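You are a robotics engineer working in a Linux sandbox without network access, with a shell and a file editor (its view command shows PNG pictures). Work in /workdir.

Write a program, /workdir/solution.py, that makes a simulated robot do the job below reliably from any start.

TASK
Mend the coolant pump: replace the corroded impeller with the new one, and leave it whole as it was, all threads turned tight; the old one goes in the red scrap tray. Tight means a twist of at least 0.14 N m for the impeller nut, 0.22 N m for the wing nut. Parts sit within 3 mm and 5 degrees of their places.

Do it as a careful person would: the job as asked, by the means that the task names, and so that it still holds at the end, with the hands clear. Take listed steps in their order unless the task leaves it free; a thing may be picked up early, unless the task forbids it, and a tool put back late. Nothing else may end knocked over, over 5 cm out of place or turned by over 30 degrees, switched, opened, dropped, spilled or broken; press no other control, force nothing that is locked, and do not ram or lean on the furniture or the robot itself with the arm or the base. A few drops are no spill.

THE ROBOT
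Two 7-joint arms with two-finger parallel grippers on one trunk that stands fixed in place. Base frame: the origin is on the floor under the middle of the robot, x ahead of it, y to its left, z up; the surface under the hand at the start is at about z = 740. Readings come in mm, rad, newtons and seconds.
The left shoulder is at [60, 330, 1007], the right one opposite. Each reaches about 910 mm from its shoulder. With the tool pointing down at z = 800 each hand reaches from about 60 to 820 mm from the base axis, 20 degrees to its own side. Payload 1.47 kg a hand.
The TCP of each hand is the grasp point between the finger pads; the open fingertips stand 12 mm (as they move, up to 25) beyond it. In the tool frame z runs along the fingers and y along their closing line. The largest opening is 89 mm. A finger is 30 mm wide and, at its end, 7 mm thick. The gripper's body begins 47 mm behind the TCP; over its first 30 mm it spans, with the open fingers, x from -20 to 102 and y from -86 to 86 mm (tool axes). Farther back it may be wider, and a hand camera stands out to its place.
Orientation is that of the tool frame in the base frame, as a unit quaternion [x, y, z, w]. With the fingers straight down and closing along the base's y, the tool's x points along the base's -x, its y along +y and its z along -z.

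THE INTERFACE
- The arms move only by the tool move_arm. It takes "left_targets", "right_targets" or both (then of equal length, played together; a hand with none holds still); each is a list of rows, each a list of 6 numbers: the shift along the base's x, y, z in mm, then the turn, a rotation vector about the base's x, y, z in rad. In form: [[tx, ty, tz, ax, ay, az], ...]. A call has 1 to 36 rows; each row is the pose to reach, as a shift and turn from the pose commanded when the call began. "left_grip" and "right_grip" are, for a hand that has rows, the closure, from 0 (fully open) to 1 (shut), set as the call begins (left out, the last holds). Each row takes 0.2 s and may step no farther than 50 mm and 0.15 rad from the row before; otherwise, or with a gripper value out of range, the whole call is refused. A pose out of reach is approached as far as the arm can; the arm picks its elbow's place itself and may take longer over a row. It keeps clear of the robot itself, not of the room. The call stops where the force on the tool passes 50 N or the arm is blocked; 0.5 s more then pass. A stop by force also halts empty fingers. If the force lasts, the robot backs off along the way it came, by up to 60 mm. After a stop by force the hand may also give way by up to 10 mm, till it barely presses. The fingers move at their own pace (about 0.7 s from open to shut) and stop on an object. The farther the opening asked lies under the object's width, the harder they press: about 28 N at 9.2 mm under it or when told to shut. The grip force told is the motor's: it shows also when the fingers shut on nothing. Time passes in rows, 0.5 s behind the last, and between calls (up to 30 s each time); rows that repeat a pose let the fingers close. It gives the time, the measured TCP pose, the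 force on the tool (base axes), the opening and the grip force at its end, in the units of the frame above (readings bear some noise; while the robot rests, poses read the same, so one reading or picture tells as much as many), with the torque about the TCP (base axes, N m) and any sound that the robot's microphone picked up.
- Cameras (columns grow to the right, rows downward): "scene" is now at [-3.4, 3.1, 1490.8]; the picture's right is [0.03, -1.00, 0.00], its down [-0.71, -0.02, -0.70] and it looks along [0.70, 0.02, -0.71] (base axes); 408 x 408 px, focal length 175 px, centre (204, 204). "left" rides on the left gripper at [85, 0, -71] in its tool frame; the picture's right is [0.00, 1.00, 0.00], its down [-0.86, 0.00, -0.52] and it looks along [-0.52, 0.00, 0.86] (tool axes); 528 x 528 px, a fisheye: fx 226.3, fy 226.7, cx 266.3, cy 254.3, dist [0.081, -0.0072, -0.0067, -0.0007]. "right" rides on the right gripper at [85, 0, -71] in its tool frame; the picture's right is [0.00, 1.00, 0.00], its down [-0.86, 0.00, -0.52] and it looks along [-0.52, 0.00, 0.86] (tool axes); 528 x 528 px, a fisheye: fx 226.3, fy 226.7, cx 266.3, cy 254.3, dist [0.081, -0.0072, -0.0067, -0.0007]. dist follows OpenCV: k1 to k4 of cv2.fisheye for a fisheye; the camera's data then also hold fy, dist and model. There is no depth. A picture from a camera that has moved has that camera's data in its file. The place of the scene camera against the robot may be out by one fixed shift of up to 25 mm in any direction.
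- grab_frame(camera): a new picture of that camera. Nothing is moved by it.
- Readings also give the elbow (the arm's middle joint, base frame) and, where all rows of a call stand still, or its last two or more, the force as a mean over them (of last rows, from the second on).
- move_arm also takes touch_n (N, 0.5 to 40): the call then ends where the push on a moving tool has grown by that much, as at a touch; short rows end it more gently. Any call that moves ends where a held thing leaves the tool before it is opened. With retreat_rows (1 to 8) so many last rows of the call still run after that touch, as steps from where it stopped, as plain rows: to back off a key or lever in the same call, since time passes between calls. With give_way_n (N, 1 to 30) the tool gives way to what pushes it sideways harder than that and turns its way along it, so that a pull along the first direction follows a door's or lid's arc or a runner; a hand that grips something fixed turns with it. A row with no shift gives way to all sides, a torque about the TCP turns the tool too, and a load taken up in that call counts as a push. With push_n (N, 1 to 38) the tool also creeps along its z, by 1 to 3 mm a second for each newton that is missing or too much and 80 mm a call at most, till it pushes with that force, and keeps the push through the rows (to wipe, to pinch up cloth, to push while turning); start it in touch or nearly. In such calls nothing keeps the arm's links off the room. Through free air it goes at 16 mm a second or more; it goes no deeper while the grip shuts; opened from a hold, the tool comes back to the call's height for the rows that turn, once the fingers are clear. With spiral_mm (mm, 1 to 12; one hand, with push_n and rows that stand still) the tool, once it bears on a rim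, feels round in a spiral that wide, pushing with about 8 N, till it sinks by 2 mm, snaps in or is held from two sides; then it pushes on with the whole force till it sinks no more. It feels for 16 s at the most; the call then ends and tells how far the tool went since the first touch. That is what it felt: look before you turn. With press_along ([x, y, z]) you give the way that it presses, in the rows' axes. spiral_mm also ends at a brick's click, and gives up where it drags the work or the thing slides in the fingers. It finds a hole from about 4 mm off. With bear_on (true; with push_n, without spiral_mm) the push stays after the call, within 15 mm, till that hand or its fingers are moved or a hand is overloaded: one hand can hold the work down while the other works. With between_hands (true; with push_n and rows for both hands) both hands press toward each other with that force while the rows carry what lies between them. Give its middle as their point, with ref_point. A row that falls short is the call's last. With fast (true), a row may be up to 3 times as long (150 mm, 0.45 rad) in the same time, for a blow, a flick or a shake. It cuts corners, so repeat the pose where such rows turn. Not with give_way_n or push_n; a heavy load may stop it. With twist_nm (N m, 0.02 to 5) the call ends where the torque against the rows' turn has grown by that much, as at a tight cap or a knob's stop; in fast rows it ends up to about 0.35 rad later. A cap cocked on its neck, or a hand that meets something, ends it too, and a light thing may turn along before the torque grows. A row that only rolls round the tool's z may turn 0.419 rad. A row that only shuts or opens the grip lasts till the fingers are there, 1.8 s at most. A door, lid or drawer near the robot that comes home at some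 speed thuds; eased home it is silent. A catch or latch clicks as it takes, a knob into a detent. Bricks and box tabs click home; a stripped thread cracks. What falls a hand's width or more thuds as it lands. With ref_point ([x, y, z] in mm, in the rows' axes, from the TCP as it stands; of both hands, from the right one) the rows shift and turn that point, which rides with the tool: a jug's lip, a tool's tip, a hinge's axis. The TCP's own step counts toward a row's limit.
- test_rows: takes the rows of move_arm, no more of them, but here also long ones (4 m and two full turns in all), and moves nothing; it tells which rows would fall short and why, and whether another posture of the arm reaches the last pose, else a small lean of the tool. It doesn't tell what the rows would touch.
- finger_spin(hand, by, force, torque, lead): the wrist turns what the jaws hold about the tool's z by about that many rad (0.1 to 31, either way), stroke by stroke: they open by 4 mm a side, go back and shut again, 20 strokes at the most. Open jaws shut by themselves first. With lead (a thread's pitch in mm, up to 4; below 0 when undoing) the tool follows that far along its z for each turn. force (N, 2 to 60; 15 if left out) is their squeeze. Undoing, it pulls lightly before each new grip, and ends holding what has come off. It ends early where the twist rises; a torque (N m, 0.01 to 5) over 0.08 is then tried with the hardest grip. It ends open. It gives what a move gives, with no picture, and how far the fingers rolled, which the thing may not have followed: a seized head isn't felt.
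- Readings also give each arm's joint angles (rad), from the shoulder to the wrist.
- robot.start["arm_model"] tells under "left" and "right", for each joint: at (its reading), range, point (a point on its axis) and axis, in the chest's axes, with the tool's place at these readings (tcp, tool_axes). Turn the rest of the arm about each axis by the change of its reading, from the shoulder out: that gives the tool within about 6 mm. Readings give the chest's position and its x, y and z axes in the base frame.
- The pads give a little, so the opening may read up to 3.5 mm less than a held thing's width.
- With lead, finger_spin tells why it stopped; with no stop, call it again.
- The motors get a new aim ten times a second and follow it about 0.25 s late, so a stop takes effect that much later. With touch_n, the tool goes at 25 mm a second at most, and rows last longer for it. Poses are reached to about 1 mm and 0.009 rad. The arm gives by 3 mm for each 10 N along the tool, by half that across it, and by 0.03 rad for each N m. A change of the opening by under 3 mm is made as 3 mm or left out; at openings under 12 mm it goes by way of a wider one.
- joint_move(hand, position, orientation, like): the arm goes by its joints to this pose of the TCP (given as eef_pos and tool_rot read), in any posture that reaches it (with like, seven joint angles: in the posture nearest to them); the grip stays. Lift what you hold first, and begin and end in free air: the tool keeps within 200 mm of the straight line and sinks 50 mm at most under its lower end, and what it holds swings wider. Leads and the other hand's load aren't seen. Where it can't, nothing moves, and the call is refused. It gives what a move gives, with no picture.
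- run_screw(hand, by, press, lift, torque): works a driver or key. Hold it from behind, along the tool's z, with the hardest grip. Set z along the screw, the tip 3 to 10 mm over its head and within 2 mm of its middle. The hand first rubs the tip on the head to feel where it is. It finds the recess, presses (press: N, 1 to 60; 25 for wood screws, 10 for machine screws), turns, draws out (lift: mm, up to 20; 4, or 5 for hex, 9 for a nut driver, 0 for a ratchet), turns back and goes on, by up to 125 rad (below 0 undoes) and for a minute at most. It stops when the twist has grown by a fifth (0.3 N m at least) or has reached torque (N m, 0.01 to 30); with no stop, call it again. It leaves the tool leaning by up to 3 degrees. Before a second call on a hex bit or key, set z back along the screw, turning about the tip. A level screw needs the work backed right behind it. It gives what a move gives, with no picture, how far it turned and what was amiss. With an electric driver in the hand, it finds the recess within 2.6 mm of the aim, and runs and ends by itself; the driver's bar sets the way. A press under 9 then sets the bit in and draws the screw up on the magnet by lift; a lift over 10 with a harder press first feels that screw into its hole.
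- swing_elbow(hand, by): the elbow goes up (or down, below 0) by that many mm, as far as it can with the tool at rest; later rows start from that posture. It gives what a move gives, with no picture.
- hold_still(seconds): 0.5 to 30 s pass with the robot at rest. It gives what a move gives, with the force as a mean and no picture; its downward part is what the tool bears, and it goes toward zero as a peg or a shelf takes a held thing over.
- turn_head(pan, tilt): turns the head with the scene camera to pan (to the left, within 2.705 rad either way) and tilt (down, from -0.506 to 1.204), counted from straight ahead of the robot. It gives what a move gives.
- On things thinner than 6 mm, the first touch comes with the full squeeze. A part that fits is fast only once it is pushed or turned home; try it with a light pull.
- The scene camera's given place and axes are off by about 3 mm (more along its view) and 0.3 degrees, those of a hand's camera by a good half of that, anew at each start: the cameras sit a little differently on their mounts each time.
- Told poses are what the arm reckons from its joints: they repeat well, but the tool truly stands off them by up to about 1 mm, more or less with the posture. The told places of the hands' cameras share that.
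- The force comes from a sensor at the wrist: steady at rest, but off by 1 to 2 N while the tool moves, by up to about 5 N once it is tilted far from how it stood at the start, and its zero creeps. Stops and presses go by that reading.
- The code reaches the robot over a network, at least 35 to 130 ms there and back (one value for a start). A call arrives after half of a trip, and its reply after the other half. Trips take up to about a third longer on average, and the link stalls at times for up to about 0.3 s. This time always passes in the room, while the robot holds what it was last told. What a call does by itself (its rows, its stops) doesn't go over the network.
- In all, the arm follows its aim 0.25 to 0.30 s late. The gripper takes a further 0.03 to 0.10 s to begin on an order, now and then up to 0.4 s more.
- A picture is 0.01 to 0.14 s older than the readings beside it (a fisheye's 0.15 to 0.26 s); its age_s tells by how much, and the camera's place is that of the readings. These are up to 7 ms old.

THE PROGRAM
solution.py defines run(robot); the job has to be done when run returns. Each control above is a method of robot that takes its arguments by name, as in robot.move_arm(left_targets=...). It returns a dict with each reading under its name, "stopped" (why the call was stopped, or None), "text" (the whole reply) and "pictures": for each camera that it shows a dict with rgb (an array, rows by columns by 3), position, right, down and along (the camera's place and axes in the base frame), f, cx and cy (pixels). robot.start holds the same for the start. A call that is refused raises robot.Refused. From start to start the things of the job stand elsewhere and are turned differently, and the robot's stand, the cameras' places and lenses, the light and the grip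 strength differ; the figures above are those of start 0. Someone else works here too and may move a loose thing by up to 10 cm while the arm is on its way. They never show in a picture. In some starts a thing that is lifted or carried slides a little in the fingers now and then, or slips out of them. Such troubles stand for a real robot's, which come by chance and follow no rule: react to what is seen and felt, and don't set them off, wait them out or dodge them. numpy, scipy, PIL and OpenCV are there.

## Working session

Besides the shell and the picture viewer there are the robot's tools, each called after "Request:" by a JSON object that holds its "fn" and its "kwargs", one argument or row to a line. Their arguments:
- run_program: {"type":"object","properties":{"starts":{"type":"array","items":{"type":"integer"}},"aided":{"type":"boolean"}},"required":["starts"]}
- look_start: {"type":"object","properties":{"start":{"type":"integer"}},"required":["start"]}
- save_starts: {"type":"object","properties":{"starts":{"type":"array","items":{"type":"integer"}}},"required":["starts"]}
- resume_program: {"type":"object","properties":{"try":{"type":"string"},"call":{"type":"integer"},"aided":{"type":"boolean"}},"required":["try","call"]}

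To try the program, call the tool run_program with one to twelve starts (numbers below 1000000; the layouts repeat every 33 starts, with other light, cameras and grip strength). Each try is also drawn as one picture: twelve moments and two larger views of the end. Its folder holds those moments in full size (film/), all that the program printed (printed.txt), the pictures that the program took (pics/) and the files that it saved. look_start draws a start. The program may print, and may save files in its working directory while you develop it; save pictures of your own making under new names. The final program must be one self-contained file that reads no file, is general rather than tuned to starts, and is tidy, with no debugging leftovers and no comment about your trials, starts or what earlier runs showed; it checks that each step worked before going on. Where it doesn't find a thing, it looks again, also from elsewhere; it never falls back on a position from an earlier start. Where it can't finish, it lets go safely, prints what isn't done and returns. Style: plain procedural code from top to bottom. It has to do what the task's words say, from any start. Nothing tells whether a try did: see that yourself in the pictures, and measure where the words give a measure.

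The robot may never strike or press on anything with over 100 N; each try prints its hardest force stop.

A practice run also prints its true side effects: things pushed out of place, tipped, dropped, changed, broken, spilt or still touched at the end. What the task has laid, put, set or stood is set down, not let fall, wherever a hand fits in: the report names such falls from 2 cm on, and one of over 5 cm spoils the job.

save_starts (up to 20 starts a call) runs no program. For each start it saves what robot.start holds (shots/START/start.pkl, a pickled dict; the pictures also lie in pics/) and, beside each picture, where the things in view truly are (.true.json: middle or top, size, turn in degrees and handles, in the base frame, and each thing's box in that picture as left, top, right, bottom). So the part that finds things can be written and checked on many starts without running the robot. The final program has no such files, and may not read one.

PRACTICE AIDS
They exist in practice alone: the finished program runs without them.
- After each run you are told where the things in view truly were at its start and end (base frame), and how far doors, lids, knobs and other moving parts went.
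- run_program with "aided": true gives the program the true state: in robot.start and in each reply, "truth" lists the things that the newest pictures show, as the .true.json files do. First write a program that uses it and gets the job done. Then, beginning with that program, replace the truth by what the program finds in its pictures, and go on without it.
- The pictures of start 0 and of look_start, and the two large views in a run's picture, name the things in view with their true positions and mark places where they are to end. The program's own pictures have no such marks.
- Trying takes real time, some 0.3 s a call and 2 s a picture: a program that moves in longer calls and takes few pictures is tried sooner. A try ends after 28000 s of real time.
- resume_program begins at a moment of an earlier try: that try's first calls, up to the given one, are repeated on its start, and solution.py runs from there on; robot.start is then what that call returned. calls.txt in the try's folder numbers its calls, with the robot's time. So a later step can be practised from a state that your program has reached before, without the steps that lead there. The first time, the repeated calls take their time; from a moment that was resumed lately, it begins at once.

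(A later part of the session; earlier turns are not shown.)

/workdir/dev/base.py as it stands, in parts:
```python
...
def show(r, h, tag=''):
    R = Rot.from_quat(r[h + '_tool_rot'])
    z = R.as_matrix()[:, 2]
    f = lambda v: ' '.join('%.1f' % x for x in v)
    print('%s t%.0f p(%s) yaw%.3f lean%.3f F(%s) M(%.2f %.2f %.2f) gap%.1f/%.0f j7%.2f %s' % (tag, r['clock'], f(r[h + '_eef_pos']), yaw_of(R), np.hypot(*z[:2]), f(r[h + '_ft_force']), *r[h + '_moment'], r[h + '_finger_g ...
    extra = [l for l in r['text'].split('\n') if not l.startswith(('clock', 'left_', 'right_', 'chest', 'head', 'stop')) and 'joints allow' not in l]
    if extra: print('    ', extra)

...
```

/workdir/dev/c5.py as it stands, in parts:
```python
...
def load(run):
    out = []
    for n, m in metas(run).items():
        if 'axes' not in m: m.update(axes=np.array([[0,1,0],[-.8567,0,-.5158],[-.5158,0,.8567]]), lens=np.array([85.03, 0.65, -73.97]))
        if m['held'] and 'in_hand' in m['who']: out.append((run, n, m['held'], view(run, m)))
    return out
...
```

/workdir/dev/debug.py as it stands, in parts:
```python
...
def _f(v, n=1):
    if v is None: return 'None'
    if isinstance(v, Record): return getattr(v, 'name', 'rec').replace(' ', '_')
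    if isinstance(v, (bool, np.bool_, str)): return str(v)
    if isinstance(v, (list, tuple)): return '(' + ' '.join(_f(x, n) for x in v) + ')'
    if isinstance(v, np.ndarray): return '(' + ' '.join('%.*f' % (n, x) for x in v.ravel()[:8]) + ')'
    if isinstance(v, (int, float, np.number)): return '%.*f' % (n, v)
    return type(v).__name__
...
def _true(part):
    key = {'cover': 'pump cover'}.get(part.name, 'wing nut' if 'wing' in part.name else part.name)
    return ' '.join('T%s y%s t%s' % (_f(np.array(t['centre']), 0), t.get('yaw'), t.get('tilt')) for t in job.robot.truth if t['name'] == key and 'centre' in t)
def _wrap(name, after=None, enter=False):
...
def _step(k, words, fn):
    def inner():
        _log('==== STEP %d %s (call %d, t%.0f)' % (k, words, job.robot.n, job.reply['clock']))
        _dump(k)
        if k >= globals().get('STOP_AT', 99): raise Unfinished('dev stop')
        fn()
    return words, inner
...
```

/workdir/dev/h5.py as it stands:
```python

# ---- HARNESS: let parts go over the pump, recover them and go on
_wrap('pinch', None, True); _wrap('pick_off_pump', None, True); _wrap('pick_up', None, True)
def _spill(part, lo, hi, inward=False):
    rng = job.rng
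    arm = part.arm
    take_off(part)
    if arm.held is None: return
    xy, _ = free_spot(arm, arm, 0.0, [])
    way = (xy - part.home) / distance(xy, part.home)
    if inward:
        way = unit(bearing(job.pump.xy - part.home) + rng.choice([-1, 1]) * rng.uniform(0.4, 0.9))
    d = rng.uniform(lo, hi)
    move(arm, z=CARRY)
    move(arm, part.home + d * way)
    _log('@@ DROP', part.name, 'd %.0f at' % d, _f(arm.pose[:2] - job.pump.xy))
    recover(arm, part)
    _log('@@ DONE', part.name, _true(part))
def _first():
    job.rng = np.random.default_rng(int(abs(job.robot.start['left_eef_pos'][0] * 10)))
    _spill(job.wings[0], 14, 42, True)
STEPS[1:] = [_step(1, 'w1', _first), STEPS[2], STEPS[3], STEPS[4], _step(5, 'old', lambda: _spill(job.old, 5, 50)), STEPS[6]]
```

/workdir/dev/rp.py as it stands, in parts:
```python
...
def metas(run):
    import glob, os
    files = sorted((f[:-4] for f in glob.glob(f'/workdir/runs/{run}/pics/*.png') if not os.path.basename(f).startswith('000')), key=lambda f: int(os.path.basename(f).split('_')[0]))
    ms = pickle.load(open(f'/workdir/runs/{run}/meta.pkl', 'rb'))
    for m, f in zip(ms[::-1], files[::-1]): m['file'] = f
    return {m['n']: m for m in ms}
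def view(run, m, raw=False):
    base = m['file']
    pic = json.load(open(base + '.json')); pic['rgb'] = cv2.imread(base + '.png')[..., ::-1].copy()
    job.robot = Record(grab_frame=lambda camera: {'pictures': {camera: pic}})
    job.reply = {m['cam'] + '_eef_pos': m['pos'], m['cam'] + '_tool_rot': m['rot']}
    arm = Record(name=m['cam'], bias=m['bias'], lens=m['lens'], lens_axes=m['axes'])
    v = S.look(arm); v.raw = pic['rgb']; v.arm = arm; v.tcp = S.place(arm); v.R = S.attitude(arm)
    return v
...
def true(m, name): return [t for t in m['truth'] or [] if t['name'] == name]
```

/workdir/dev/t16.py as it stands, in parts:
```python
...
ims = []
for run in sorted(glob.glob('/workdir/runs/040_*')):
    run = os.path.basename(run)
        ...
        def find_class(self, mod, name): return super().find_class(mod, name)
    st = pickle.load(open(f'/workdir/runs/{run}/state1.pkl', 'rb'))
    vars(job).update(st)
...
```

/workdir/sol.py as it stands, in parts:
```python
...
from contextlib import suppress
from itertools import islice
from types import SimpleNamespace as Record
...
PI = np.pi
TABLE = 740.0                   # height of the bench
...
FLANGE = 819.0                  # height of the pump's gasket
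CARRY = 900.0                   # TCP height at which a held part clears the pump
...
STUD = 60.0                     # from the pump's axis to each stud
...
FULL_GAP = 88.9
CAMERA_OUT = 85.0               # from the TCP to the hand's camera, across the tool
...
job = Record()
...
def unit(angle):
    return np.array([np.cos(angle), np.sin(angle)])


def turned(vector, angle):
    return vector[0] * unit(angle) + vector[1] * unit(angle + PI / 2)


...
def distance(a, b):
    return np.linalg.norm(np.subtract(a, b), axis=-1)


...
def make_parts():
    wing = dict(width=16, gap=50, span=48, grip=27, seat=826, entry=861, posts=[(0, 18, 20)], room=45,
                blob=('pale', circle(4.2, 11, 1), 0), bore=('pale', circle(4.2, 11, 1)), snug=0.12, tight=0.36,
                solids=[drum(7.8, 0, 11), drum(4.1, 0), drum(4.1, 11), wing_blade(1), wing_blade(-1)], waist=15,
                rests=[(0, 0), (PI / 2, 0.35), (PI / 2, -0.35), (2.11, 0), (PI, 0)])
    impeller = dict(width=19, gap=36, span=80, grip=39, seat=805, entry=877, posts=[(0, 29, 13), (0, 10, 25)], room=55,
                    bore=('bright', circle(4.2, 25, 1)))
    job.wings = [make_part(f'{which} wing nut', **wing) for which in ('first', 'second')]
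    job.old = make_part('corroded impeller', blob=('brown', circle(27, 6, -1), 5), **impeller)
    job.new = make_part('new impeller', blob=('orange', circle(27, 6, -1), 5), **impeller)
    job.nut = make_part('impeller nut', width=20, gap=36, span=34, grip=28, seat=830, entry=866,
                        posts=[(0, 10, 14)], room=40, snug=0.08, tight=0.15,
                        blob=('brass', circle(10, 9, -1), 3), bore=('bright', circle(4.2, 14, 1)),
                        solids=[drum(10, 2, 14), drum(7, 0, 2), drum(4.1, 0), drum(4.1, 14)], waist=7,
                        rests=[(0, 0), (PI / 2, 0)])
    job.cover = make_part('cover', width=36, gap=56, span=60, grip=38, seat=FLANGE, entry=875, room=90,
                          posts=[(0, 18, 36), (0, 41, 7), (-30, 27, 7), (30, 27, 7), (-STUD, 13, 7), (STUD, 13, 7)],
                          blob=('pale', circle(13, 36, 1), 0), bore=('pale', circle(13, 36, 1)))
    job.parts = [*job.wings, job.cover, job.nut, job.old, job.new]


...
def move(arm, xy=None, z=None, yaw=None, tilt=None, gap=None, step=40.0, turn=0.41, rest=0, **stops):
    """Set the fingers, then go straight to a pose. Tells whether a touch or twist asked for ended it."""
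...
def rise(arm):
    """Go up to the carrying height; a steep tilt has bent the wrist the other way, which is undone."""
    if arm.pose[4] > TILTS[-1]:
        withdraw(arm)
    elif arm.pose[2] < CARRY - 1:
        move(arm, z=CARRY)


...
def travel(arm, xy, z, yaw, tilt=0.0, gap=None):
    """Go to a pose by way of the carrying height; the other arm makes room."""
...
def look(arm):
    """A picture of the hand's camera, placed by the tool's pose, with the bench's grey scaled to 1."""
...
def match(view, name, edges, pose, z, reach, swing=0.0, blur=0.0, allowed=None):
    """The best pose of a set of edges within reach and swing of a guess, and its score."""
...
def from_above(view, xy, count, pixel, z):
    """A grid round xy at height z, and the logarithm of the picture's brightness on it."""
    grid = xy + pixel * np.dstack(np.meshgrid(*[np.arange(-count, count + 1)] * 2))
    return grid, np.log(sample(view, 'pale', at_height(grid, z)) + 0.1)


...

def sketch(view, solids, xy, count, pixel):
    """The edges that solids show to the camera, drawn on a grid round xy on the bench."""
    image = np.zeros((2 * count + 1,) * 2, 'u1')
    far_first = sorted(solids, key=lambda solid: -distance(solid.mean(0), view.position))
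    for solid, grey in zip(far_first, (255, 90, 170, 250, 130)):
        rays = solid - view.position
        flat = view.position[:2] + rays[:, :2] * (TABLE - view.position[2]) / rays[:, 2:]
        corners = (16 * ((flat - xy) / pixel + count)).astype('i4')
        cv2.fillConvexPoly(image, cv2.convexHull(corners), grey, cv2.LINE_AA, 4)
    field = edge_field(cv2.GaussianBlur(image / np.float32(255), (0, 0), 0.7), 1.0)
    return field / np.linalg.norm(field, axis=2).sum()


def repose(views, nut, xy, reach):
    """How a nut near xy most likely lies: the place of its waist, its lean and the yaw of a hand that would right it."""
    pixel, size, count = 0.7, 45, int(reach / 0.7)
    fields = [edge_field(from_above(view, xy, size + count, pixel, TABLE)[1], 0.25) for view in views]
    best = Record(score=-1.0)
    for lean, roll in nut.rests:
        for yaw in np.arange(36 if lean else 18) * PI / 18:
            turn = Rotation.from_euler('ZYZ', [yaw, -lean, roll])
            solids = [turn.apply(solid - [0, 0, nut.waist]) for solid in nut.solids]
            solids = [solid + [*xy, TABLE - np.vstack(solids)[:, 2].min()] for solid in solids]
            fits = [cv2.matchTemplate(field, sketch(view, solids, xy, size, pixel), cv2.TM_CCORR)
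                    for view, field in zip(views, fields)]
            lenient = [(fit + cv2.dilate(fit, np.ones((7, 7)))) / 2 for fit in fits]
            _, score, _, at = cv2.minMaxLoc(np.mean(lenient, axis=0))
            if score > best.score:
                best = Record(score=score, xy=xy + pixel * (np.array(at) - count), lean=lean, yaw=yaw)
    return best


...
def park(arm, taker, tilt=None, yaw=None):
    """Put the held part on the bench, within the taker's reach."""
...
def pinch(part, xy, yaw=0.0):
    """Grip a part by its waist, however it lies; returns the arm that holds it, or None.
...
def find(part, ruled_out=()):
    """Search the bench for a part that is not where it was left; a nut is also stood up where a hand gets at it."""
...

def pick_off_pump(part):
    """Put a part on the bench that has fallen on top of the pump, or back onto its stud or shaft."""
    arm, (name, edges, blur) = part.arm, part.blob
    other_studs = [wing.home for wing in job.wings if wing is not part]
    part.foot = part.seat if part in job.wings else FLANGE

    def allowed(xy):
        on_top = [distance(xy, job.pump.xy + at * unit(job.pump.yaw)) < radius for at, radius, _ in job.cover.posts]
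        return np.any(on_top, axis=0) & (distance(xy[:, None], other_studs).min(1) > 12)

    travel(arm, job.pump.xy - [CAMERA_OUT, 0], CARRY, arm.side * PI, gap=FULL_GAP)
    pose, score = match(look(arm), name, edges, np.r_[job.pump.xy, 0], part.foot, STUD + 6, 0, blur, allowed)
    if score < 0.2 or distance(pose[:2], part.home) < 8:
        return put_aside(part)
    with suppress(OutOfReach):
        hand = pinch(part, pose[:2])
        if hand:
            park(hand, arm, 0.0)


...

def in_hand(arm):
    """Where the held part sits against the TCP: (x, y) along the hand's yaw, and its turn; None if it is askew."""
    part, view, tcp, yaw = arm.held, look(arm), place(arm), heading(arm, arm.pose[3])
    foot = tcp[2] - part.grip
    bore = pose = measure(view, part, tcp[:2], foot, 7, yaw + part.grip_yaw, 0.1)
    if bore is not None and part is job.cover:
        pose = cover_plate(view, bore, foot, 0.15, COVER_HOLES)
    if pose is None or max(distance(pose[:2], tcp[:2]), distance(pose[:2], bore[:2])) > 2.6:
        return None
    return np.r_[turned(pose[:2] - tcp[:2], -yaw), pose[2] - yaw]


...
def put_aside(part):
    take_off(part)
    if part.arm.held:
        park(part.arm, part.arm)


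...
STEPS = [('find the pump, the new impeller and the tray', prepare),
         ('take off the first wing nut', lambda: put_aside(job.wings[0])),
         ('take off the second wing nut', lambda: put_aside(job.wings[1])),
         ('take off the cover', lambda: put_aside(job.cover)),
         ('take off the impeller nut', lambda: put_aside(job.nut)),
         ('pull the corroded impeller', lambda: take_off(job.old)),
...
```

View /workdir/dev/o.png

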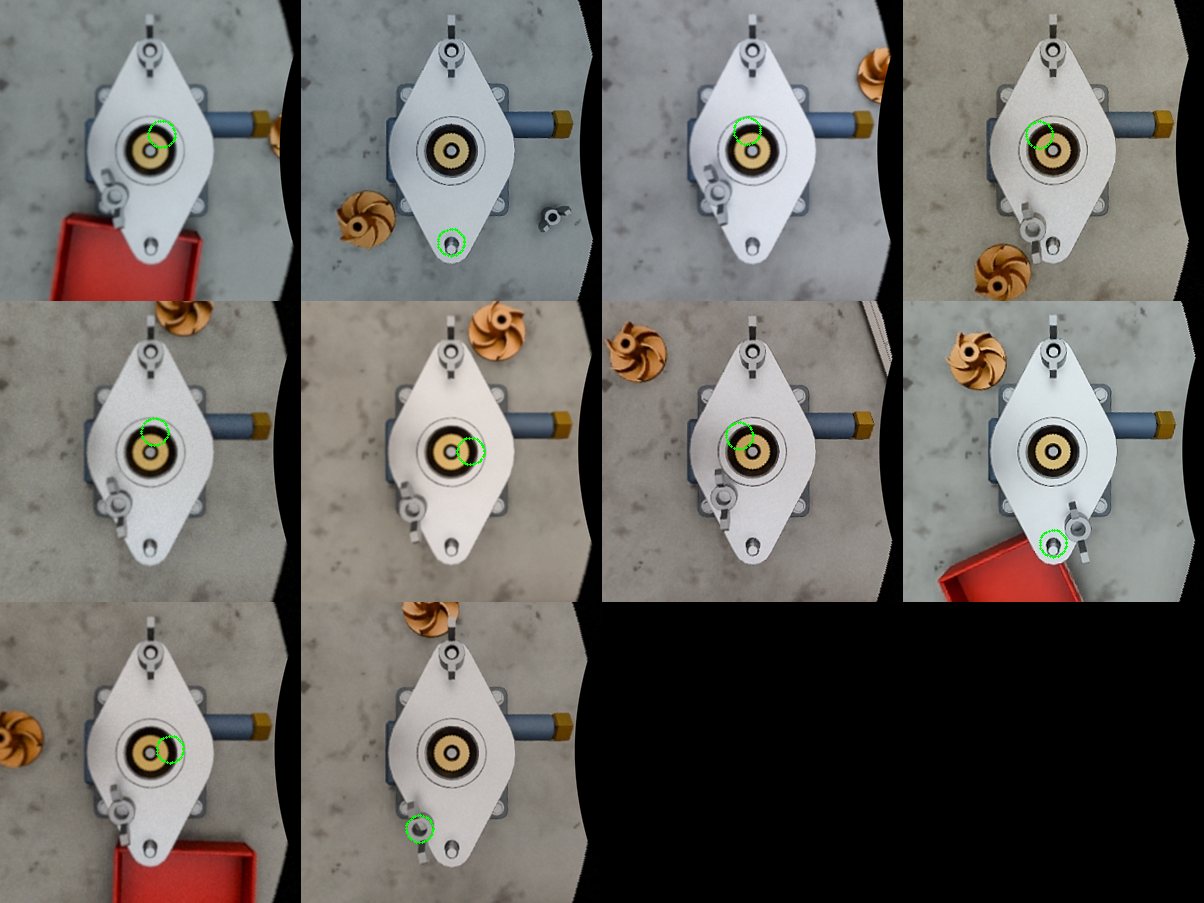

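```bash
cd /workdir && python3 - <<'EOF'
s = open('sol.py').read()
s = s.replace('''def sketch(view, solids, xy, count, pixel):
    """The edges that solids show to the camera, drawn on a grid round xy on the bench."""''', '''def sketch(view, solids, xy, count, pixel, z):
    """The edges that solids show to the camera, drawn on a grid round xy at height z."""''')
s = s.replace("rays[:, :2] * (TABLE - view.position[2]) / rays[:, 2:]", "rays[:, :2] * (z - view.position[2]) / rays[:, 2:]")
s = s.replace("from_above(view, xy, size + count, pixel, TABLE)[1]", "from_above(view, xy, size + count, pixel, nut.foot)[1]")
s = s.replace("solid + [*xy, TABLE - np.vstack(solids)[:, 2].min()]", "solid + [*xy, nut.foot - np.vstack(solids)[:, 2].min()]")
s = s.replace("sketch(view, solids, xy, size, pixel), cv2.TM_CCORR)", "sketch(view, solids, xy, size, pixel, nut.foot), cv2.TM_CCORR)")
open('sol.py', 'w').write(s)
EOF
cd dev && cat > t17.py <<'EOF'
from rp import *
import glob, os
for run in sorted(glob.glob('/workdir/runs/040_*')):
    run = os.path.basename(run)
    ms = metas(run)
    pick = [m for m in ms.values() if 'pick_off_pump' in m['who']]
    if not pick: continue
    st = pickle.load(open(f'/workdir/runs/{run}/state1.pkl', 'rb'))
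    vars(job).update(st)
    m = pick[0]
    v = view(run, m)
    part = job.wings[0]; part.foot = 826
    places = [job.pump.xy + S.turned((a, b), job.pump.yaw) for a in (-36, 36) for b in (-14, 14)]
    lies = [S.repose([v], part, xy, 15) for xy in places]
    print(run, ' | '.join('%s %.2f l%.0f' % (np.round(l.xy - job.pump.xy), l.score, np.degrees(l.lean)) for l in lies), 'true', np.array(true(m, 'wing nut')[0]['centre']) - [*job.pump.xy, 0])
EOF
python3 t17.py
```

```text
040_start343 [ 1. 51.] 0.40 l90 | [ 0. 51.] 0.38 l90 | [ -0. -49.] 0.26 l121 | [ 28. -35.] 0.27 l0 true [-22.15  28.01 836.  ]
040_start344 [ 1. 51.] 0.29 l90 | [-0. 51.] 0.28 l90 | [-29. -36.] 0.25 l0 | [ 29. -35.] 0.26 l0 true [ 97.92  66.26 750.  ]
040_start345 [-22.  25.] 0.41 l0 | [-1. 51.] 0.32 l90 | [  0. -49.] 0.27 l121 | [ 29. -35.] 0.26 l0 true [-20.86  25.48 836.  ]
040_start346 [-12.  49.] 0.53 l0 | [-1. 51.] 0.27 l90 | [ -1. -49.] 0.24 l90 | [ 29. -35.] 0.23 l0 true [-12.36  48.61 836.  ]
040_start347 [-20.  32.] 0.50 l0 | [-0. 51.] 0.28 l90 | [-29. -35.] 0.27 l0 | [ 29. -35.] 0.26 l0 true [-18.41  32.   836.  ]
040_start348 [-24.  35.] 0.51 l0 | [-1. 51.] 0.31 l90 | [-29. -36.] 0.28 l0 | [ 29. -35.] 0.29 l0 true [-23.    34.76 836.  ]
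040_start350 [-17.  27.] 0.40 l0 | [-1. 51.] 0.28 l90 | [ -0. -49.] 0.26 l90 | [ -0. -49.] 0.24 l90 true [-16.9   28.57 836.  ]
040_start352 [ 1. 51.] 0.29 l90 | [15. 47.] 0.50 l0 | [-29. -36.] 0.26 l0 | [ 29. -36.] 0.26 l0 true [ 14.73  47.52 836.  ]
040_start353 [-18.  36.] 0.56 l0 | [-1. 51.] 0.28 l90 | [-29. -36.] 0.28 l0 | [ 29. -36.] 0.27 l0 true [-16.92  35.89 836.  ]
040_start354 [-19.  47.] 0.48 l0 | [29. 36.] 0.22 l0 | [ -0. -49.] 0.27 l121 | [ -0. -51.] 0.25 l90 true [-19.29  45.1  836.  ]
```

```bash
cd /workdir && sed -n 545,672p runs/040_start352/log.txt | grep -v "test_rows" | cut -c1-170 | tail -52
```

```text
#451 t628 r n1 p(329.7 -380.5 1030.2) y-3.14 l0.006 F(0.0 -0.1 0.3) M(0.01 0.01 0.00) g36.0 j70.1  
#453 t630 l n4 p(354.9 279.1 949.3) y-3.14 l0.007 F(0.5 0.1 -0.2) M(-0.02 0.07 -0.01) g88.8 j70.3  
#454 t630 l n2 p(354.9 279.6 949.6) y-3.14 l0.002 F(0.4 0.4 0.0) M(-0.04 0.07 -0.01) g88.8 j70.3  
#455 pic left
  << match() = ((238.29 -37.45 0.00) 0.00) brown
  << spot(corroded_impeller) = False (631.2 -53.7) 
>> pick_off_pump (corroded_impeller)
#456 t631 l n1 p(355.3 279.6 970.0) y-3.14 l0.003 F(0.2 0.2 0.0) M(-0.01 0.04 -0.02) g88.8 j70.3  
#457 t632 l n1 p(330.5 379.7 1030.4) y-3.14 l0.002 F(0.3 0.1 -0.1) M(0.00 0.04 -0.01) g88.8 j70.1  
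#459 t637 r n12 G89 p(550.7 -50.0 900.8) y-3.14 l0.002 F(0.4 -0.4 -0.2) M(0.05 0.08 0.01) g88.8 j70.5  
#460 t639 r n2 p(550.6 -50.2 899.4) y-3.14 l0.002 F(0.4 -0.1 -0.2) M(0.01 0.06 0.02) g88.8 j70.5  
#461 pic right
  << match() = ((619.16 -69.78 0.00) 0.51) brown
>> pinch (corroded_impeller (619.2 -69.8))
#463 t640 r n4 p(550.3 -49.7 899.6) y-1.78 l0.003 F(0.4 -0.3 0.3) M(0.04 0.05 0.00) g88.8 j7-0.8  
#464 t641 r n2 p(619.5 -70.2 898.9) y-1.78 l0.002 F(0.1 -0.3 0.0) M(0.04 0.01 0.00) g88.8 j7-0.9  
#465 t642 r n2 p(619.4 -69.4 899.7) y-1.78 l0.003 F(-0.1 -0.1 0.3) M(0.01 0.00 0.01) g88.8 j7-0.9  
#466 t644 r n3 G80 p(619.4 -69.4 902.9) y-1.78 l0.003 F(0.1 -0.3 -0.3) M(0.05 0.01 0.00) g80.0 j7-0.9  
#467 t646 r n9 to4 p(619.7 -68.9 861.6) y-1.78 l0.003 F(0.3 0.1 -0.3) M(-0.02 0.04 0.00) g80.0 j7-0.9  
#468 t650 r n19 to3 p(619.9 -68.8 834.4) y-1.78 l0.003 F(-0.1 -0.2 1.0) M(-0.02 -0.01 0.00) g80.0 j7-0.9  
#469 t651 r n1 p(619.4 -69.0 835.5) y-1.78 l0.003 F(0.2 0.0 -0.5) M(-0.02 0.03 0.01) g80.0 j7-0.9  
#470 t653 r n1 G0 p(615.5 -65.4 843.9) y-1.77 l0.002 F(-12.6 -1.4 14.0) M(-0.05 0.19 0.16) g24.8 j7-0.9  
#471 t654 r n5 to10 p(615.2 -68.1 852.3) y-1.77 l0.015 F(-4.5 0.6 -1.9) M(0.00 0.21 0.11) g24.8 j7-0.9  
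  << pinch(corroded_impeller) = right 
>> park (right right 0.0)
  << free_spot(right right) = ((375.27 -270.52) -1.78) 
>> set_down (right (375.3 -270.5) 740.0 -1.8 0.0)
#473 t655 r n2 p(618.6 -69.9 898.9) y-1.78 l0.004 F(-0.1 -0.2 -2.1) M(0.01 0.00 0.01) g24.8 j7-0.9  
#474 t658 r n8 p(375.3 -270.2 899.5) y-1.78 l0.002 F(0.0 0.0 -1.1) M(-0.01 0.01 0.00) g24.8 j7-1.2  
#475 t659 r n3 p(375.3 -269.9 823.5) y-1.78 l0.002 F(-0.2 -0.2 -1.7) M(0.02 -0.01 0.02) g24.8 j7-1.2  
#476 t660 r n6 to4 p(375.6 -269.9 796.5) y-1.78 l0.004 F(0.2 -0.1 -1.6) M(0.00 0.04 0.01) g24.8 j7-1.2  
#477 t663 r n19 to3 p(375.8 -270.0 779.6) y-1.78 l0.003 F(0.1 -0.3 -0.1) M(0.02 0.03 0.02) g24.8 j7-1.2 STOP:stopped in row 11 (right hand): the force on the tool change 
#478 t664 r n1 G36 p(375.7 -270.0 779.6) y-1.78 l0.002 F(0.0 0.0 0.0) M(0.03 0.05 0.02) g35.6 j7-1.2  
#479 t665 r n2 p(375.1 -269.9 824.2) y-1.78 l0.003 F(0.4 -0.3 -0.3) M(0.05 0.09 0.01) g35.6 j7-1.2  
  << set_down(right) = True 
  << park(right right) = None 
  << pick_off_pump(corroded_impeller) = None 
>> find (corroded_impeller)
>> search (corroded_impeller ())
#481 t666 r n2 p(375.4 -270.1 899.9) y-1.78 l0.002 F(0.9 -0.5 0.2) M(0.07 0.13 0.02) g35.6 j7-1.2  
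#482 t668 r n3 p(290.4 -270.1 949.2) y-1.78 l0.004 F(0.2 0.1 -0.4) M(-0.01 0.05 0.01) g35.6 j7-1.1  
#483 t669 r n4 p(290.5 -270.1 950.0) y3.14 l0.003 F(0.0 0.0 0.1) M(-0.01 0.00 0.00) g35.6 j7-0.0  
#484 t670 r n2 p(290.7 -270.0 949.6) y-3.14 l0.003 F(0.0 0.0 -0.2) M(-0.01 0.00 0.01) g35.6 j7-0.0  
#485 pic right
  << match() = ((344.43 -254.23 0.00) 0.85) brown
  << spot(corroded_impeller) = True (344.4 -254.2) T(346 -254 752) y-38.0 t180
  << search(corroded_impeller) = None 
  << find(corroded_impeller) = None 
  << recover(right corroded_impeller) = None 
@@ DONE corroded impeller T(346 -254 752) y-38.0 t180
#486 t671 r n1 p(290.1 -269.9 970.0) y-3.14 l0.003 F(0.1 -0.3 -0.4) M(0.03 0.03 0.00) g35.6 j7-0.0  
#487 t672 r n1 p(330.3 -380.6 1029.9) y-3.14 l0.003 F(0.6 -0.1 -0.2) M(0.01 0.09 0.00) g35.6 j70.1  
```

```bash
cd /workdir && python3 - <<'EOF'
s = open('sol.py').read()
old = s[s.index('def pick_off_pump(part):'):s.index('def in_hand(arm):')]
new = '''def spot_on_pump(view, part):
    """How a part lies that has fallen on top of the pump, beside its stud or shaft; None if it does not show."""
    pump = job.pump

    def on_top(xy):
        return np.any([distance(xy, pump.xy + at * unit(pump.yaw)) < radius for at, radius, _ in job.cover.posts], 0)

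    if part in job.wings:
        places = [pump.xy + turned(at, pump.yaw) for at in product((-48, -26, 26, 48), (-22, 0, 22))]
        lies = [repose([view], part, xy, 11) for xy in places]
    else:
        name, edges, blur = part.blob
        pose, score = match(view, name, edges, np.r_[pump.xy, 0], part.foot, STUD + 13, 0, blur, on_top)
        lies = [Record(score=score, xy=pose[:2], yaw=0.0)]
    homes = [part.home] + [wing.home for wing in job.wings]
    lies = [lie for lie in lies if lie.score > 0.35 and distance(lie.xy, homes).min() > 12]
    return max(lies, key=lambda lie: lie.score, default=None)


def pick_off_pump(part):
    """If a fallen part lies on top of the pump, put it on the bench."""
    arm, part.foot = part.arm, part.seat if part in job.wings else FLANGE
    for _ in range(3):
        travel(arm, job.pump.xy - [CAMERA_OUT, 0], CARRY, arm.side * PI, gap=FULL_GAP)
        lie = spot_on_pump(look(arm), part)
        if lie is None:
            return
        hand = pinch(part, lie.xy, lie.yaw + PI / 2 * (part in job.wings))
        if hand:
            return park(hand, arm, 0.0)


def recover(arm, part):
    """After a slip, get the part to stand on the bench; if it is not there, it may be back on its stud or shaft."""
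    print(f'The {part.name} slipped out of the fingers.')
    arm.held, part.xy = None, arm.pose[:2].copy()
    move(arm, gap=part.gap)
    rise(arm)
    if distance(part.xy, job.pump.xy) < 140:
        with suppress(OutOfReach):
            pick_off_pump(part)
    try:
        find(part)
    except Missing:
        put_aside(part)


'''
s = s.replace(old, new).replace('from itertools import islice', 'from itertools import islice, product')
open('sol.py', 'w').write(s)
EOF
grep -n "lie.yaw\|part.yaw + turns" sol.py
```

```text
754:        return np.add.outer(part.yaw + turns, [0, -0.4, 0.4, -0.8, 0.8]).ravel()
860:    arm = pinch(nut, lie.xy, lie.yaw)
863:    off = wrapped(lie.yaw - arm.pose[3], PI if lie.lean == PI else 2 * PI)
888:            part.xy, part.yaw = lie.xy, lie.yaw + PI / 2
924:        hand = pinch(part, lie.xy, lie.yaw + PI / 2 * (part in job.wings))
```

```bash
cd /workdir && python3 - <<'EOF'
s = open('sol.py').read()
s = s.replace("        hand = pinch(part, lie.xy, lie.yaw + PI / 2 * (part in job.wings))\n", "        hand = pinch(part, lie.xy, lie.yaw)\n")
open('sol.py', 'w').write(s)
h = open('dev/h5.py').read()
h = h.replace("_wrap('pinch', None, True);", "_wrap('spot_on_pump', lambda r, v, p: ('%.2f %s ' % (r.score, _f(r.xy)) if r else '') + _true(p)); _wrap('pinch', None, True);")
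h = h.replace("STEPS[3], STEPS[4], _step(5", "STEPS[3], _step(4, 'nut', lambda: _spill(job.nut, 18, 40)), _step(5")
open('dev/h5.py', 'w').write(h)
EOF
cat sol.py dev/debug.py dev/h5.py > solution.py && python3 -c "import solution" && tail -3 dev/h5.py
```

```text
    job.rng = np.random.default_rng(int(abs(job.robot.start['left_eef_pos'][0] * 10)))
    _spill(job.wings[0], 14, 42, True)
STEPS[1:] = [_step(1, 'w1', _first), STEPS[2], STEPS[3], _step(4, 'nut', lambda: _spill(job.nut, 18, 40)), _step(5, 'old', lambda: _spill(job.old, 5, 50)), STEPS[6]]
```

Request:
{"fn": "run_program", "kwargs": {
  "starts": [343,344,345,346,347,348,350,351,352,353,354,355],
  "aided": true
}}

```text
start 343: the program ran to its end; ended at 817 s after 560 calls; force stops 0; side effects: none; picture: runs/041_start343/film.png
truly, at the start (base frame, mm): new impeller middle [783.0, -113.0, 753.0], turned 46.0 degrees; pump cover middle [635.0, -100.0, 837.0], turned -90.0 degrees; wing nut middle [635.0, -40.0, 836.0], turned -90.0 degrees; wing nut middle [635.0, -160.0, 836.0], turned -90.0 degrees; red scrap tray top [609.0, 26.0, 744.0], turned -171.0 degrees; scrap tray middle [609.0, 26.0, 752.0], turned -171.0 degrees
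truly, at the end (base frame, mm): new impeller middle [783.0, -113.0, 753.0], turned 46.0 degrees; pump cover middle [374.0, -121.0, 758.0], turned -89.0 degrees; impeller nut middle [501.0, -380.0, 747.0], turned 10.0 degrees; wing nut middle [563.0, -321.0, 750.0], turned 104.0 degrees; wing nut middle [456.0, -240.0, 750.0], turned -95.0 degrees; corroded impeller middle [610.0, 21.0, 757.0], turned -14.0 degrees; red scrap tray top [609.0, 26.0, 744.0], turned -171.0 degrees
The first wing nut slipped out of the fingers.
The impeller nut slipped out of the fingers.
The corroded impeller slipped out of the fingers.
The pump is mended and the corroded impeller lies in the scrap tray.

start 344: the program ran to its end; ended at 315 s after 276 calls; force stops 0; side effects: none; picture: runs/041_start344/film.png
truly, at the start (base frame, mm): new impeller middle [498.0, 170.0, 753.0], turned 148.0 degrees; pump cover middle [585.0, 100.0, 837.0], turned -90.0 degrees; impeller nut middle [585.0, 100.0, 837.0], turned -90.0 degrees; wing nut middle [585.0, 160.0, 836.0], turned -90.0 degrees; wing nut middle [585.0, 40.0, 836.0], turned -90.0 degrees; red scrap tray top [670.0, 330.0, 744.0], turned -90.0 degrees
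truly, at the end (base frame, mm): new impeller middle [498.0, 170.0, 753.0], turned 148.0 degrees; pump cover middle [585.0, 100.0, 837.0], turned -90.0 degrees; red scrap tray top [670.0, 330.0, 744.0], turned -90.0 degrees; scrap tray middle [670.0, 330.0, 752.0], turned -90.0 degrees
The first wing nut slipped out of the fingers.
Stopped: the first wing nut is not between the fingers.
Not done: w1; take off the second wing nut; take off the cover; nut; old; put it in the scrap tray.

start 345: the program ran to its end; ended at 568 s after 343 calls; force stops 0; side effects: none; picture: runs/041_start345/film.png
truly, at the start (base frame, mm): new impeller middle [770.0, -76.0, 753.0], turned -56.0 degrees; pump cover middle [635.0, 0.0, 837.0], turned -90.0 degrees; wing nut middle [635.0, 60.0, 836.0], turned -90.0 degrees; wing nut middle [635.0, -60.0, 836.0], turned -90.0 degrees; red scrap tray top [720.0, 230.0, 744.0], turned -90.0 degrees; scrap tray middle [720.0, 230.0, 752.0], turned -90.0 degrees
truly, at the end (base frame, mm): new impeller middle [770.0, -76.0, 753.0], turned -56.0 degrees; pump cover middle [455.0, 280.0, 758.0], turned -90.0 degrees; impeller nut middle [355.0, 140.0, 747.0], turned 25.0 degrees; wing nut middle [453.0, 141.0, 750.0], turned -62.0 degrees; wing nut middle [395.0, 60.0, 750.0], turned -96.0 degrees; corroded impeller middle [722.0, 232.0, 757.0], turned -131.0 degrees; red scrap tray top [720.0, 230.0, 744.0], turned -90.0 degrees
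The first wing nut slipped out of the fingers.
The impeller nut slipped out of the fingers.
The corroded impeller slipped out of the fingers.
The pump is mended and the corroded impeller lies in the scrap tray.

start 346: the program ran to its end; ended at 583 s after 363 calls; force stops 0; side effects: none; picture: runs/041_start346/film.png
truly, at the start (base frame, mm): new impeller middle [534.0, 74.0, 753.0], turned -143.0 degrees; pump cover middle [585.0, -50.0, 837.0], turned -90.0 degrees; wing nut middle [585.0, 10.0, 836.0], turned -90.0 degrees; wing nut middle [585.0, -110.0, 836.0], turned -90.0 degrees; red scrap tray top [670.0, 180.0, 744.0], turned -90.0 degrees; scrap tray middle [670.0, 180.0, 752.0], turned -90.0 degrees
truly, at the end (base frame, mm): 
The first wing nut slipped out of the fingers.
The impeller nut slipped out of the fingers.
The corroded impeller slipped out of the fingers.
The pump is mended and the corroded impeller lies in the scrap tray.

start 347: the program ran to its end; ended at 682 s after 436 calls; force stops 0; side effects: none; picture: runs/041_start347/film.png
truly, at the start (base frame, mm): new impeller middle [619.0, -196.0, 753.0], turned -43.0 degrees; pump cover middle [585.0, -50.0, 837.0], turned -90.0 degrees; wing nut middle [585.0, 10.0, 836.0], turned -90.0 degrees; wing nut middle [585.0, -110.0, 836.0], turned -90.0 degrees; red scrap tray top [670.0, 180.0, 744.0], turned -90.0 degrees
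truly, at the end (base frame, mm): new impeller middle [619.0, -196.0, 753.0], turned -43.0 degrees; pump cover middle [365.0, -31.0, 758.0], turned -90.0 degrees; impeller nut middle [514.0, -270.0, 747.0], turned -25.0 degrees; wing nut middle [430.0, -208.0, 750.0], turned -93.0 degrees; wing nut middle [345.0, -171.0, 750.0], turned -93.0 degrees; corroded impeller middle [669.0, 185.0, 757.0], turned -118.0 degrees; red scrap tray top [670.0, 180.0, 744.0], turned -90.0 degrees
The first wing nut slipped out of the fingers.
The impeller nut slipped out of the fingers.
The corroded impeller slipped out of the fingers.
The corroded impeller slipped out of the fingers.
The pump is mended and the corroded impeller lies in the scrap tray.

start 348: the program ran to its end; ended at 722 s after 498 calls; force stops 0; side effects: none; picture: runs/041_start348/film.png
truly, at the start (base frame, mm): new impeller middle [631.0, -119.0, 753.0], turned 95.0 degrees; pump cover middle [585.0, 0.0, 837.0], turned -90.0 degrees; wing nut middle [585.0, 60.0, 836.0], turned -90.0 degrees; wing nut middle [585.0, -60.0, 836.0], turned -90.0 degrees; red scrap tray top [670.0, 230.0, 744.0], turned -90.0 degrees; scrap tray middle [670.0, 230.0, 752.0], turned -90.0 degrees
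truly, at the end (base frame, mm): new impeller middle [631.0, -119.0, 753.0], turned 95.0 degrees; pump cover middle [446.0, 281.0, 758.0], turned -90.0 degrees; impeller nut middle [341.0, 177.0, 747.0], turned -73.0 degrees; wing nut middle [406.0, 147.0, 750.0], turned -102.0 degrees; wing nut middle [345.0, 77.0, 750.0], turned -105.0 degrees; corroded impeller middle [671.0, 224.0, 760.0], turned -107.0 degrees; red scrap tray top [670.0, 230.0, 744.0], turned -90.0 degrees
The first wing nut slipped out of the fingers.
The impeller nut slipped out of the fingers.
The corroded impeller slipped out of the fingers.
The pump is mended and the corroded impeller lies in the scrap tray.

start 350: the program ran to its end; ended at 591 s after 371 calls; force stops 0; side effects: none; picture: runs/041_start350/film.png
truly, at the start (base frame, mm): new impeller middle [468.0, 1.0, 753.0], turned -94.0 degrees; pump cover middle [585.0, 100.0, 837.0], turned -90.0 degrees; impeller nut middle [585.0, 100.0, 837.0], turned -90.0 degrees; wing nut middle [585.0, 160.0, 836.0], turned -90.0 degrees; wing nut middle [585.0, 40.0, 836.0], turned -90.0 degrees; red scrap tray top [670.0, 330.0, 744.0], turned -90.0 degrees
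truly, at the end (base frame, mm): new impeller middle [468.0, 1.0, 753.0], turned -94.0 degrees; pump cover middle [446.0, 379.0, 758.0], turned -90.0 degrees; impeller nut middle [306.0, 239.0, 747.0], turned -133.0 degrees; wing nut middle [403.0, 250.0, 750.0], turned -83.0 degrees; wing nut middle [366.0, 159.0, 750.0], turned -91.0 degrees; corroded impeller middle [672.0, 331.0, 757.0], turned -87.0 degrees; red scrap tray top [670.0, 330.0, 744.0], turned -90.0 degrees; scrap tray middle [670.0, 330.0, 752.0], turned -90.0 degrees
The first wing nut slipped out of the fingers.
The impeller nut slipped out of the fingers.
The corroded impeller slipped out of the fingers.
The pump is mended and the corroded impeller lies in the scrap tray.

start 351: the program ran to its end; ended at 264 s after 198 calls; force stops 0; side effects: none; picture: runs/041_start351/film.png
truly, at the start (base frame, mm): new impeller middle [725.0, -239.0, 753.0], turned 136.0 degrees; pump cover middle [635.0, 0.0, 837.0], turned -90.0 degrees; wing nut middle [635.0, 60.0, 836.0], turned -90.0 degrees; wing nut middle [635.0, -60.0, 836.0], turned -90.0 degrees; red scrap tray top [720.0, 230.0, 744.0], turned -90.0 degrees; scrap tray middle [720.0, 230.0, 752.0], turned -90.0 degrees
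truly, at the end (base frame, mm): new impeller middle [725.0, -239.0, 753.0], turned 136.0 degrees; pump cover middle [635.0, 0.0, 837.0], turned -90.0 degrees; red scrap tray top [720.0, 230.0, 744.0], turned -90.0 degrees
The first wing nut slipped out of the fingers.
Stopped: the first wing nut is not between the fingers.
Not done: w1; take off the second wing nut; take off the cover; nut; old; put it in the scrap tray.

start 352: the program ran to its end; ended at 759 s after 536 calls; force stops 0; side effects: none; picture: runs/041_start352/film.png
truly, at the start (base frame, mm): new impeller middle [557.0, -139.0, 753.0], turned 5.0 degrees; pump cover middle [635.0, -50.0, 837.0], turned -90.0 degrees; wing nut middle [635.0, 10.0, 836.0], turned -90.0 degrees; wing nut middle [635.0, -110.0, 836.0], turned -90.0 degrees; red scrap tray top [605.0, 104.0, 744.0], turned 65.0 degrees; scrap tray middle [605.0, 104.0, 752.0], turned 65.0 degrees
truly, at the end (base frame, mm): new impeller middle [557.0, -139.0, 753.0], turned 5.0 degrees; pump cover middle [556.0, -290.0, 758.0], turned -90.0 degrees; impeller nut middle [423.0, -265.0, 747.0], turned -64.0 degrees; wing nut middle [454.0, -176.0, 750.0], turned 71.0 degrees; wing nut middle [396.0, -109.0, 750.0], turned -96.0 degrees; corroded impeller middle [603.0, 101.0, 756.0], turned 8.0 degrees; red scrap tray top [605.0, 104.0, 744.0], turned 65.0 degrees
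The first wing nut slipped out of the fingers.
The impeller nut slipped out of the fingers.
The corroded impeller slipped out of the fingers.
The pump is mended and the corroded impeller lies in the scrap tray.

start 353: the program ran to its end; ended at 665 s after 429 calls; force stops 0; side effects: none; picture: runs/041_start353/film.png
truly, at the start (base frame, mm): new impeller middle [448.0, -62.0, 753.0], turned -163.0 degrees; pump cover middle [585.0, -50.0, 837.0], turned -90.0 degrees; impeller nut middle [585.0, -50.0, 837.0], turned -90.0 degrees; wing nut middle [585.0, 10.0, 836.0], turned -90.0 degrees; wing nut middle [585.0, -110.0, 836.0], turned -90.0 degrees; red scrap tray top [616.0, 94.0, 744.0], turned -178.0 degrees; scrap tray middle [616.0, 94.0, 752.0], turned -178.0 degrees
truly, at the end (base frame, mm): new impeller middle [448.0, -62.0, 753.0], turned -163.0 degrees; pump cover middle [525.0, -270.0, 758.0], turned -91.0 degrees; impeller nut middle [367.0, -7.0, 747.0], turned -166.0 degrees; wing nut middle [406.0, -189.0, 750.0], turned -103.0 degrees; wing nut middle [325.0, -149.0, 750.0], turned -96.0 degrees; corroded impeller middle [618.0, 93.0, 757.0], turned -85.0 degrees; red scrap tray top [616.0, 94.0, 744.0], turned -178.0 degrees
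The first wing nut slipped out of the fingers.
The impeller nut slipped out of the fingers.
The corroded impeller slipped out of the fingers.
The pump is mended and the corroded impeller lies in the scrap tray.

start 354: the program ran to its end; ended at 299 s after 247 calls; force stops 0; side effects: none; picture: runs/041_start354/film.png
truly, at the start (base frame, mm): new impeller middle [614.0, -97.0, 753.0], turned -65.0 degrees; pump cover middle [635.0, 50.0, 837.0], turned -90.0 degrees; wing nut middle [635.0, 110.0, 836.0], turned -90.0 degrees; wing nut middle [635.0, -10.0, 836.0], turned -90.0 degrees; red scrap tray top [720.0, 280.0, 744.0], turned -90.0 degrees
truly, at the end (base frame, mm): new impeller middle [614.0, -97.0, 753.0], turned -65.0 degrees; pump cover middle [635.0, 50.0, 837.0], turned -90.0 degrees; red scrap tray top [720.0, 280.0, 744.0], turned -90.0 degrees
The first wing nut slipped out of the fingers.
Stopped: something is in the way of the first wing nut.
Not done: w1; take off the second wing nut; take off the cover; nut; old; put it in the scrap tray.

start 355: the program ran to its end; ended at 686 s after 471 calls; force stops 0; side effects: none; picture: runs/041_start355/film.png
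truly, at the start (base frame, mm): new impeller middle [610.0, 201.0, 753.0], turned -157.0 degrees; pump cover middle [635.0, 100.0, 837.0], turned -90.0 degrees; wing nut middle [635.0, 160.0, 836.0], turned -90.0 degrees; wing nut middle [635.0, 40.0, 836.0], turned -90.0 degrees; red scrap tray top [720.0, 330.0, 744.0], turned -90.0 degrees; scrap tray middle [720.0, 330.0, 752.0], turned -90.0 degrees
truly, at the end (base frame, mm): new impeller middle [610.0, 201.0, 753.0], turned -157.0 degrees; pump cover middle [495.0, 380.0, 758.0], turned -90.0 degrees; impeller nut middle [362.0, 238.0, 747.0], turned -99.0 degrees; wing nut middle [450.0, 248.0, 750.0], turned -101.0 degrees; wing nut middle [416.0, 158.0, 750.0], turned -93.0 degrees; corroded impeller middle [713.0, 335.0, 760.0], turned -145.0 degrees; red scrap tray top [720.0, 330.0, 744.0], turned -90.0 degrees
The first wing nut slipped out of the fingers.
The impeller nut slipped out of the fingers.
The corroded impeller slipped out of the fingers.
The pump is mended and the corroded impeller lies in the scrap tray.
```

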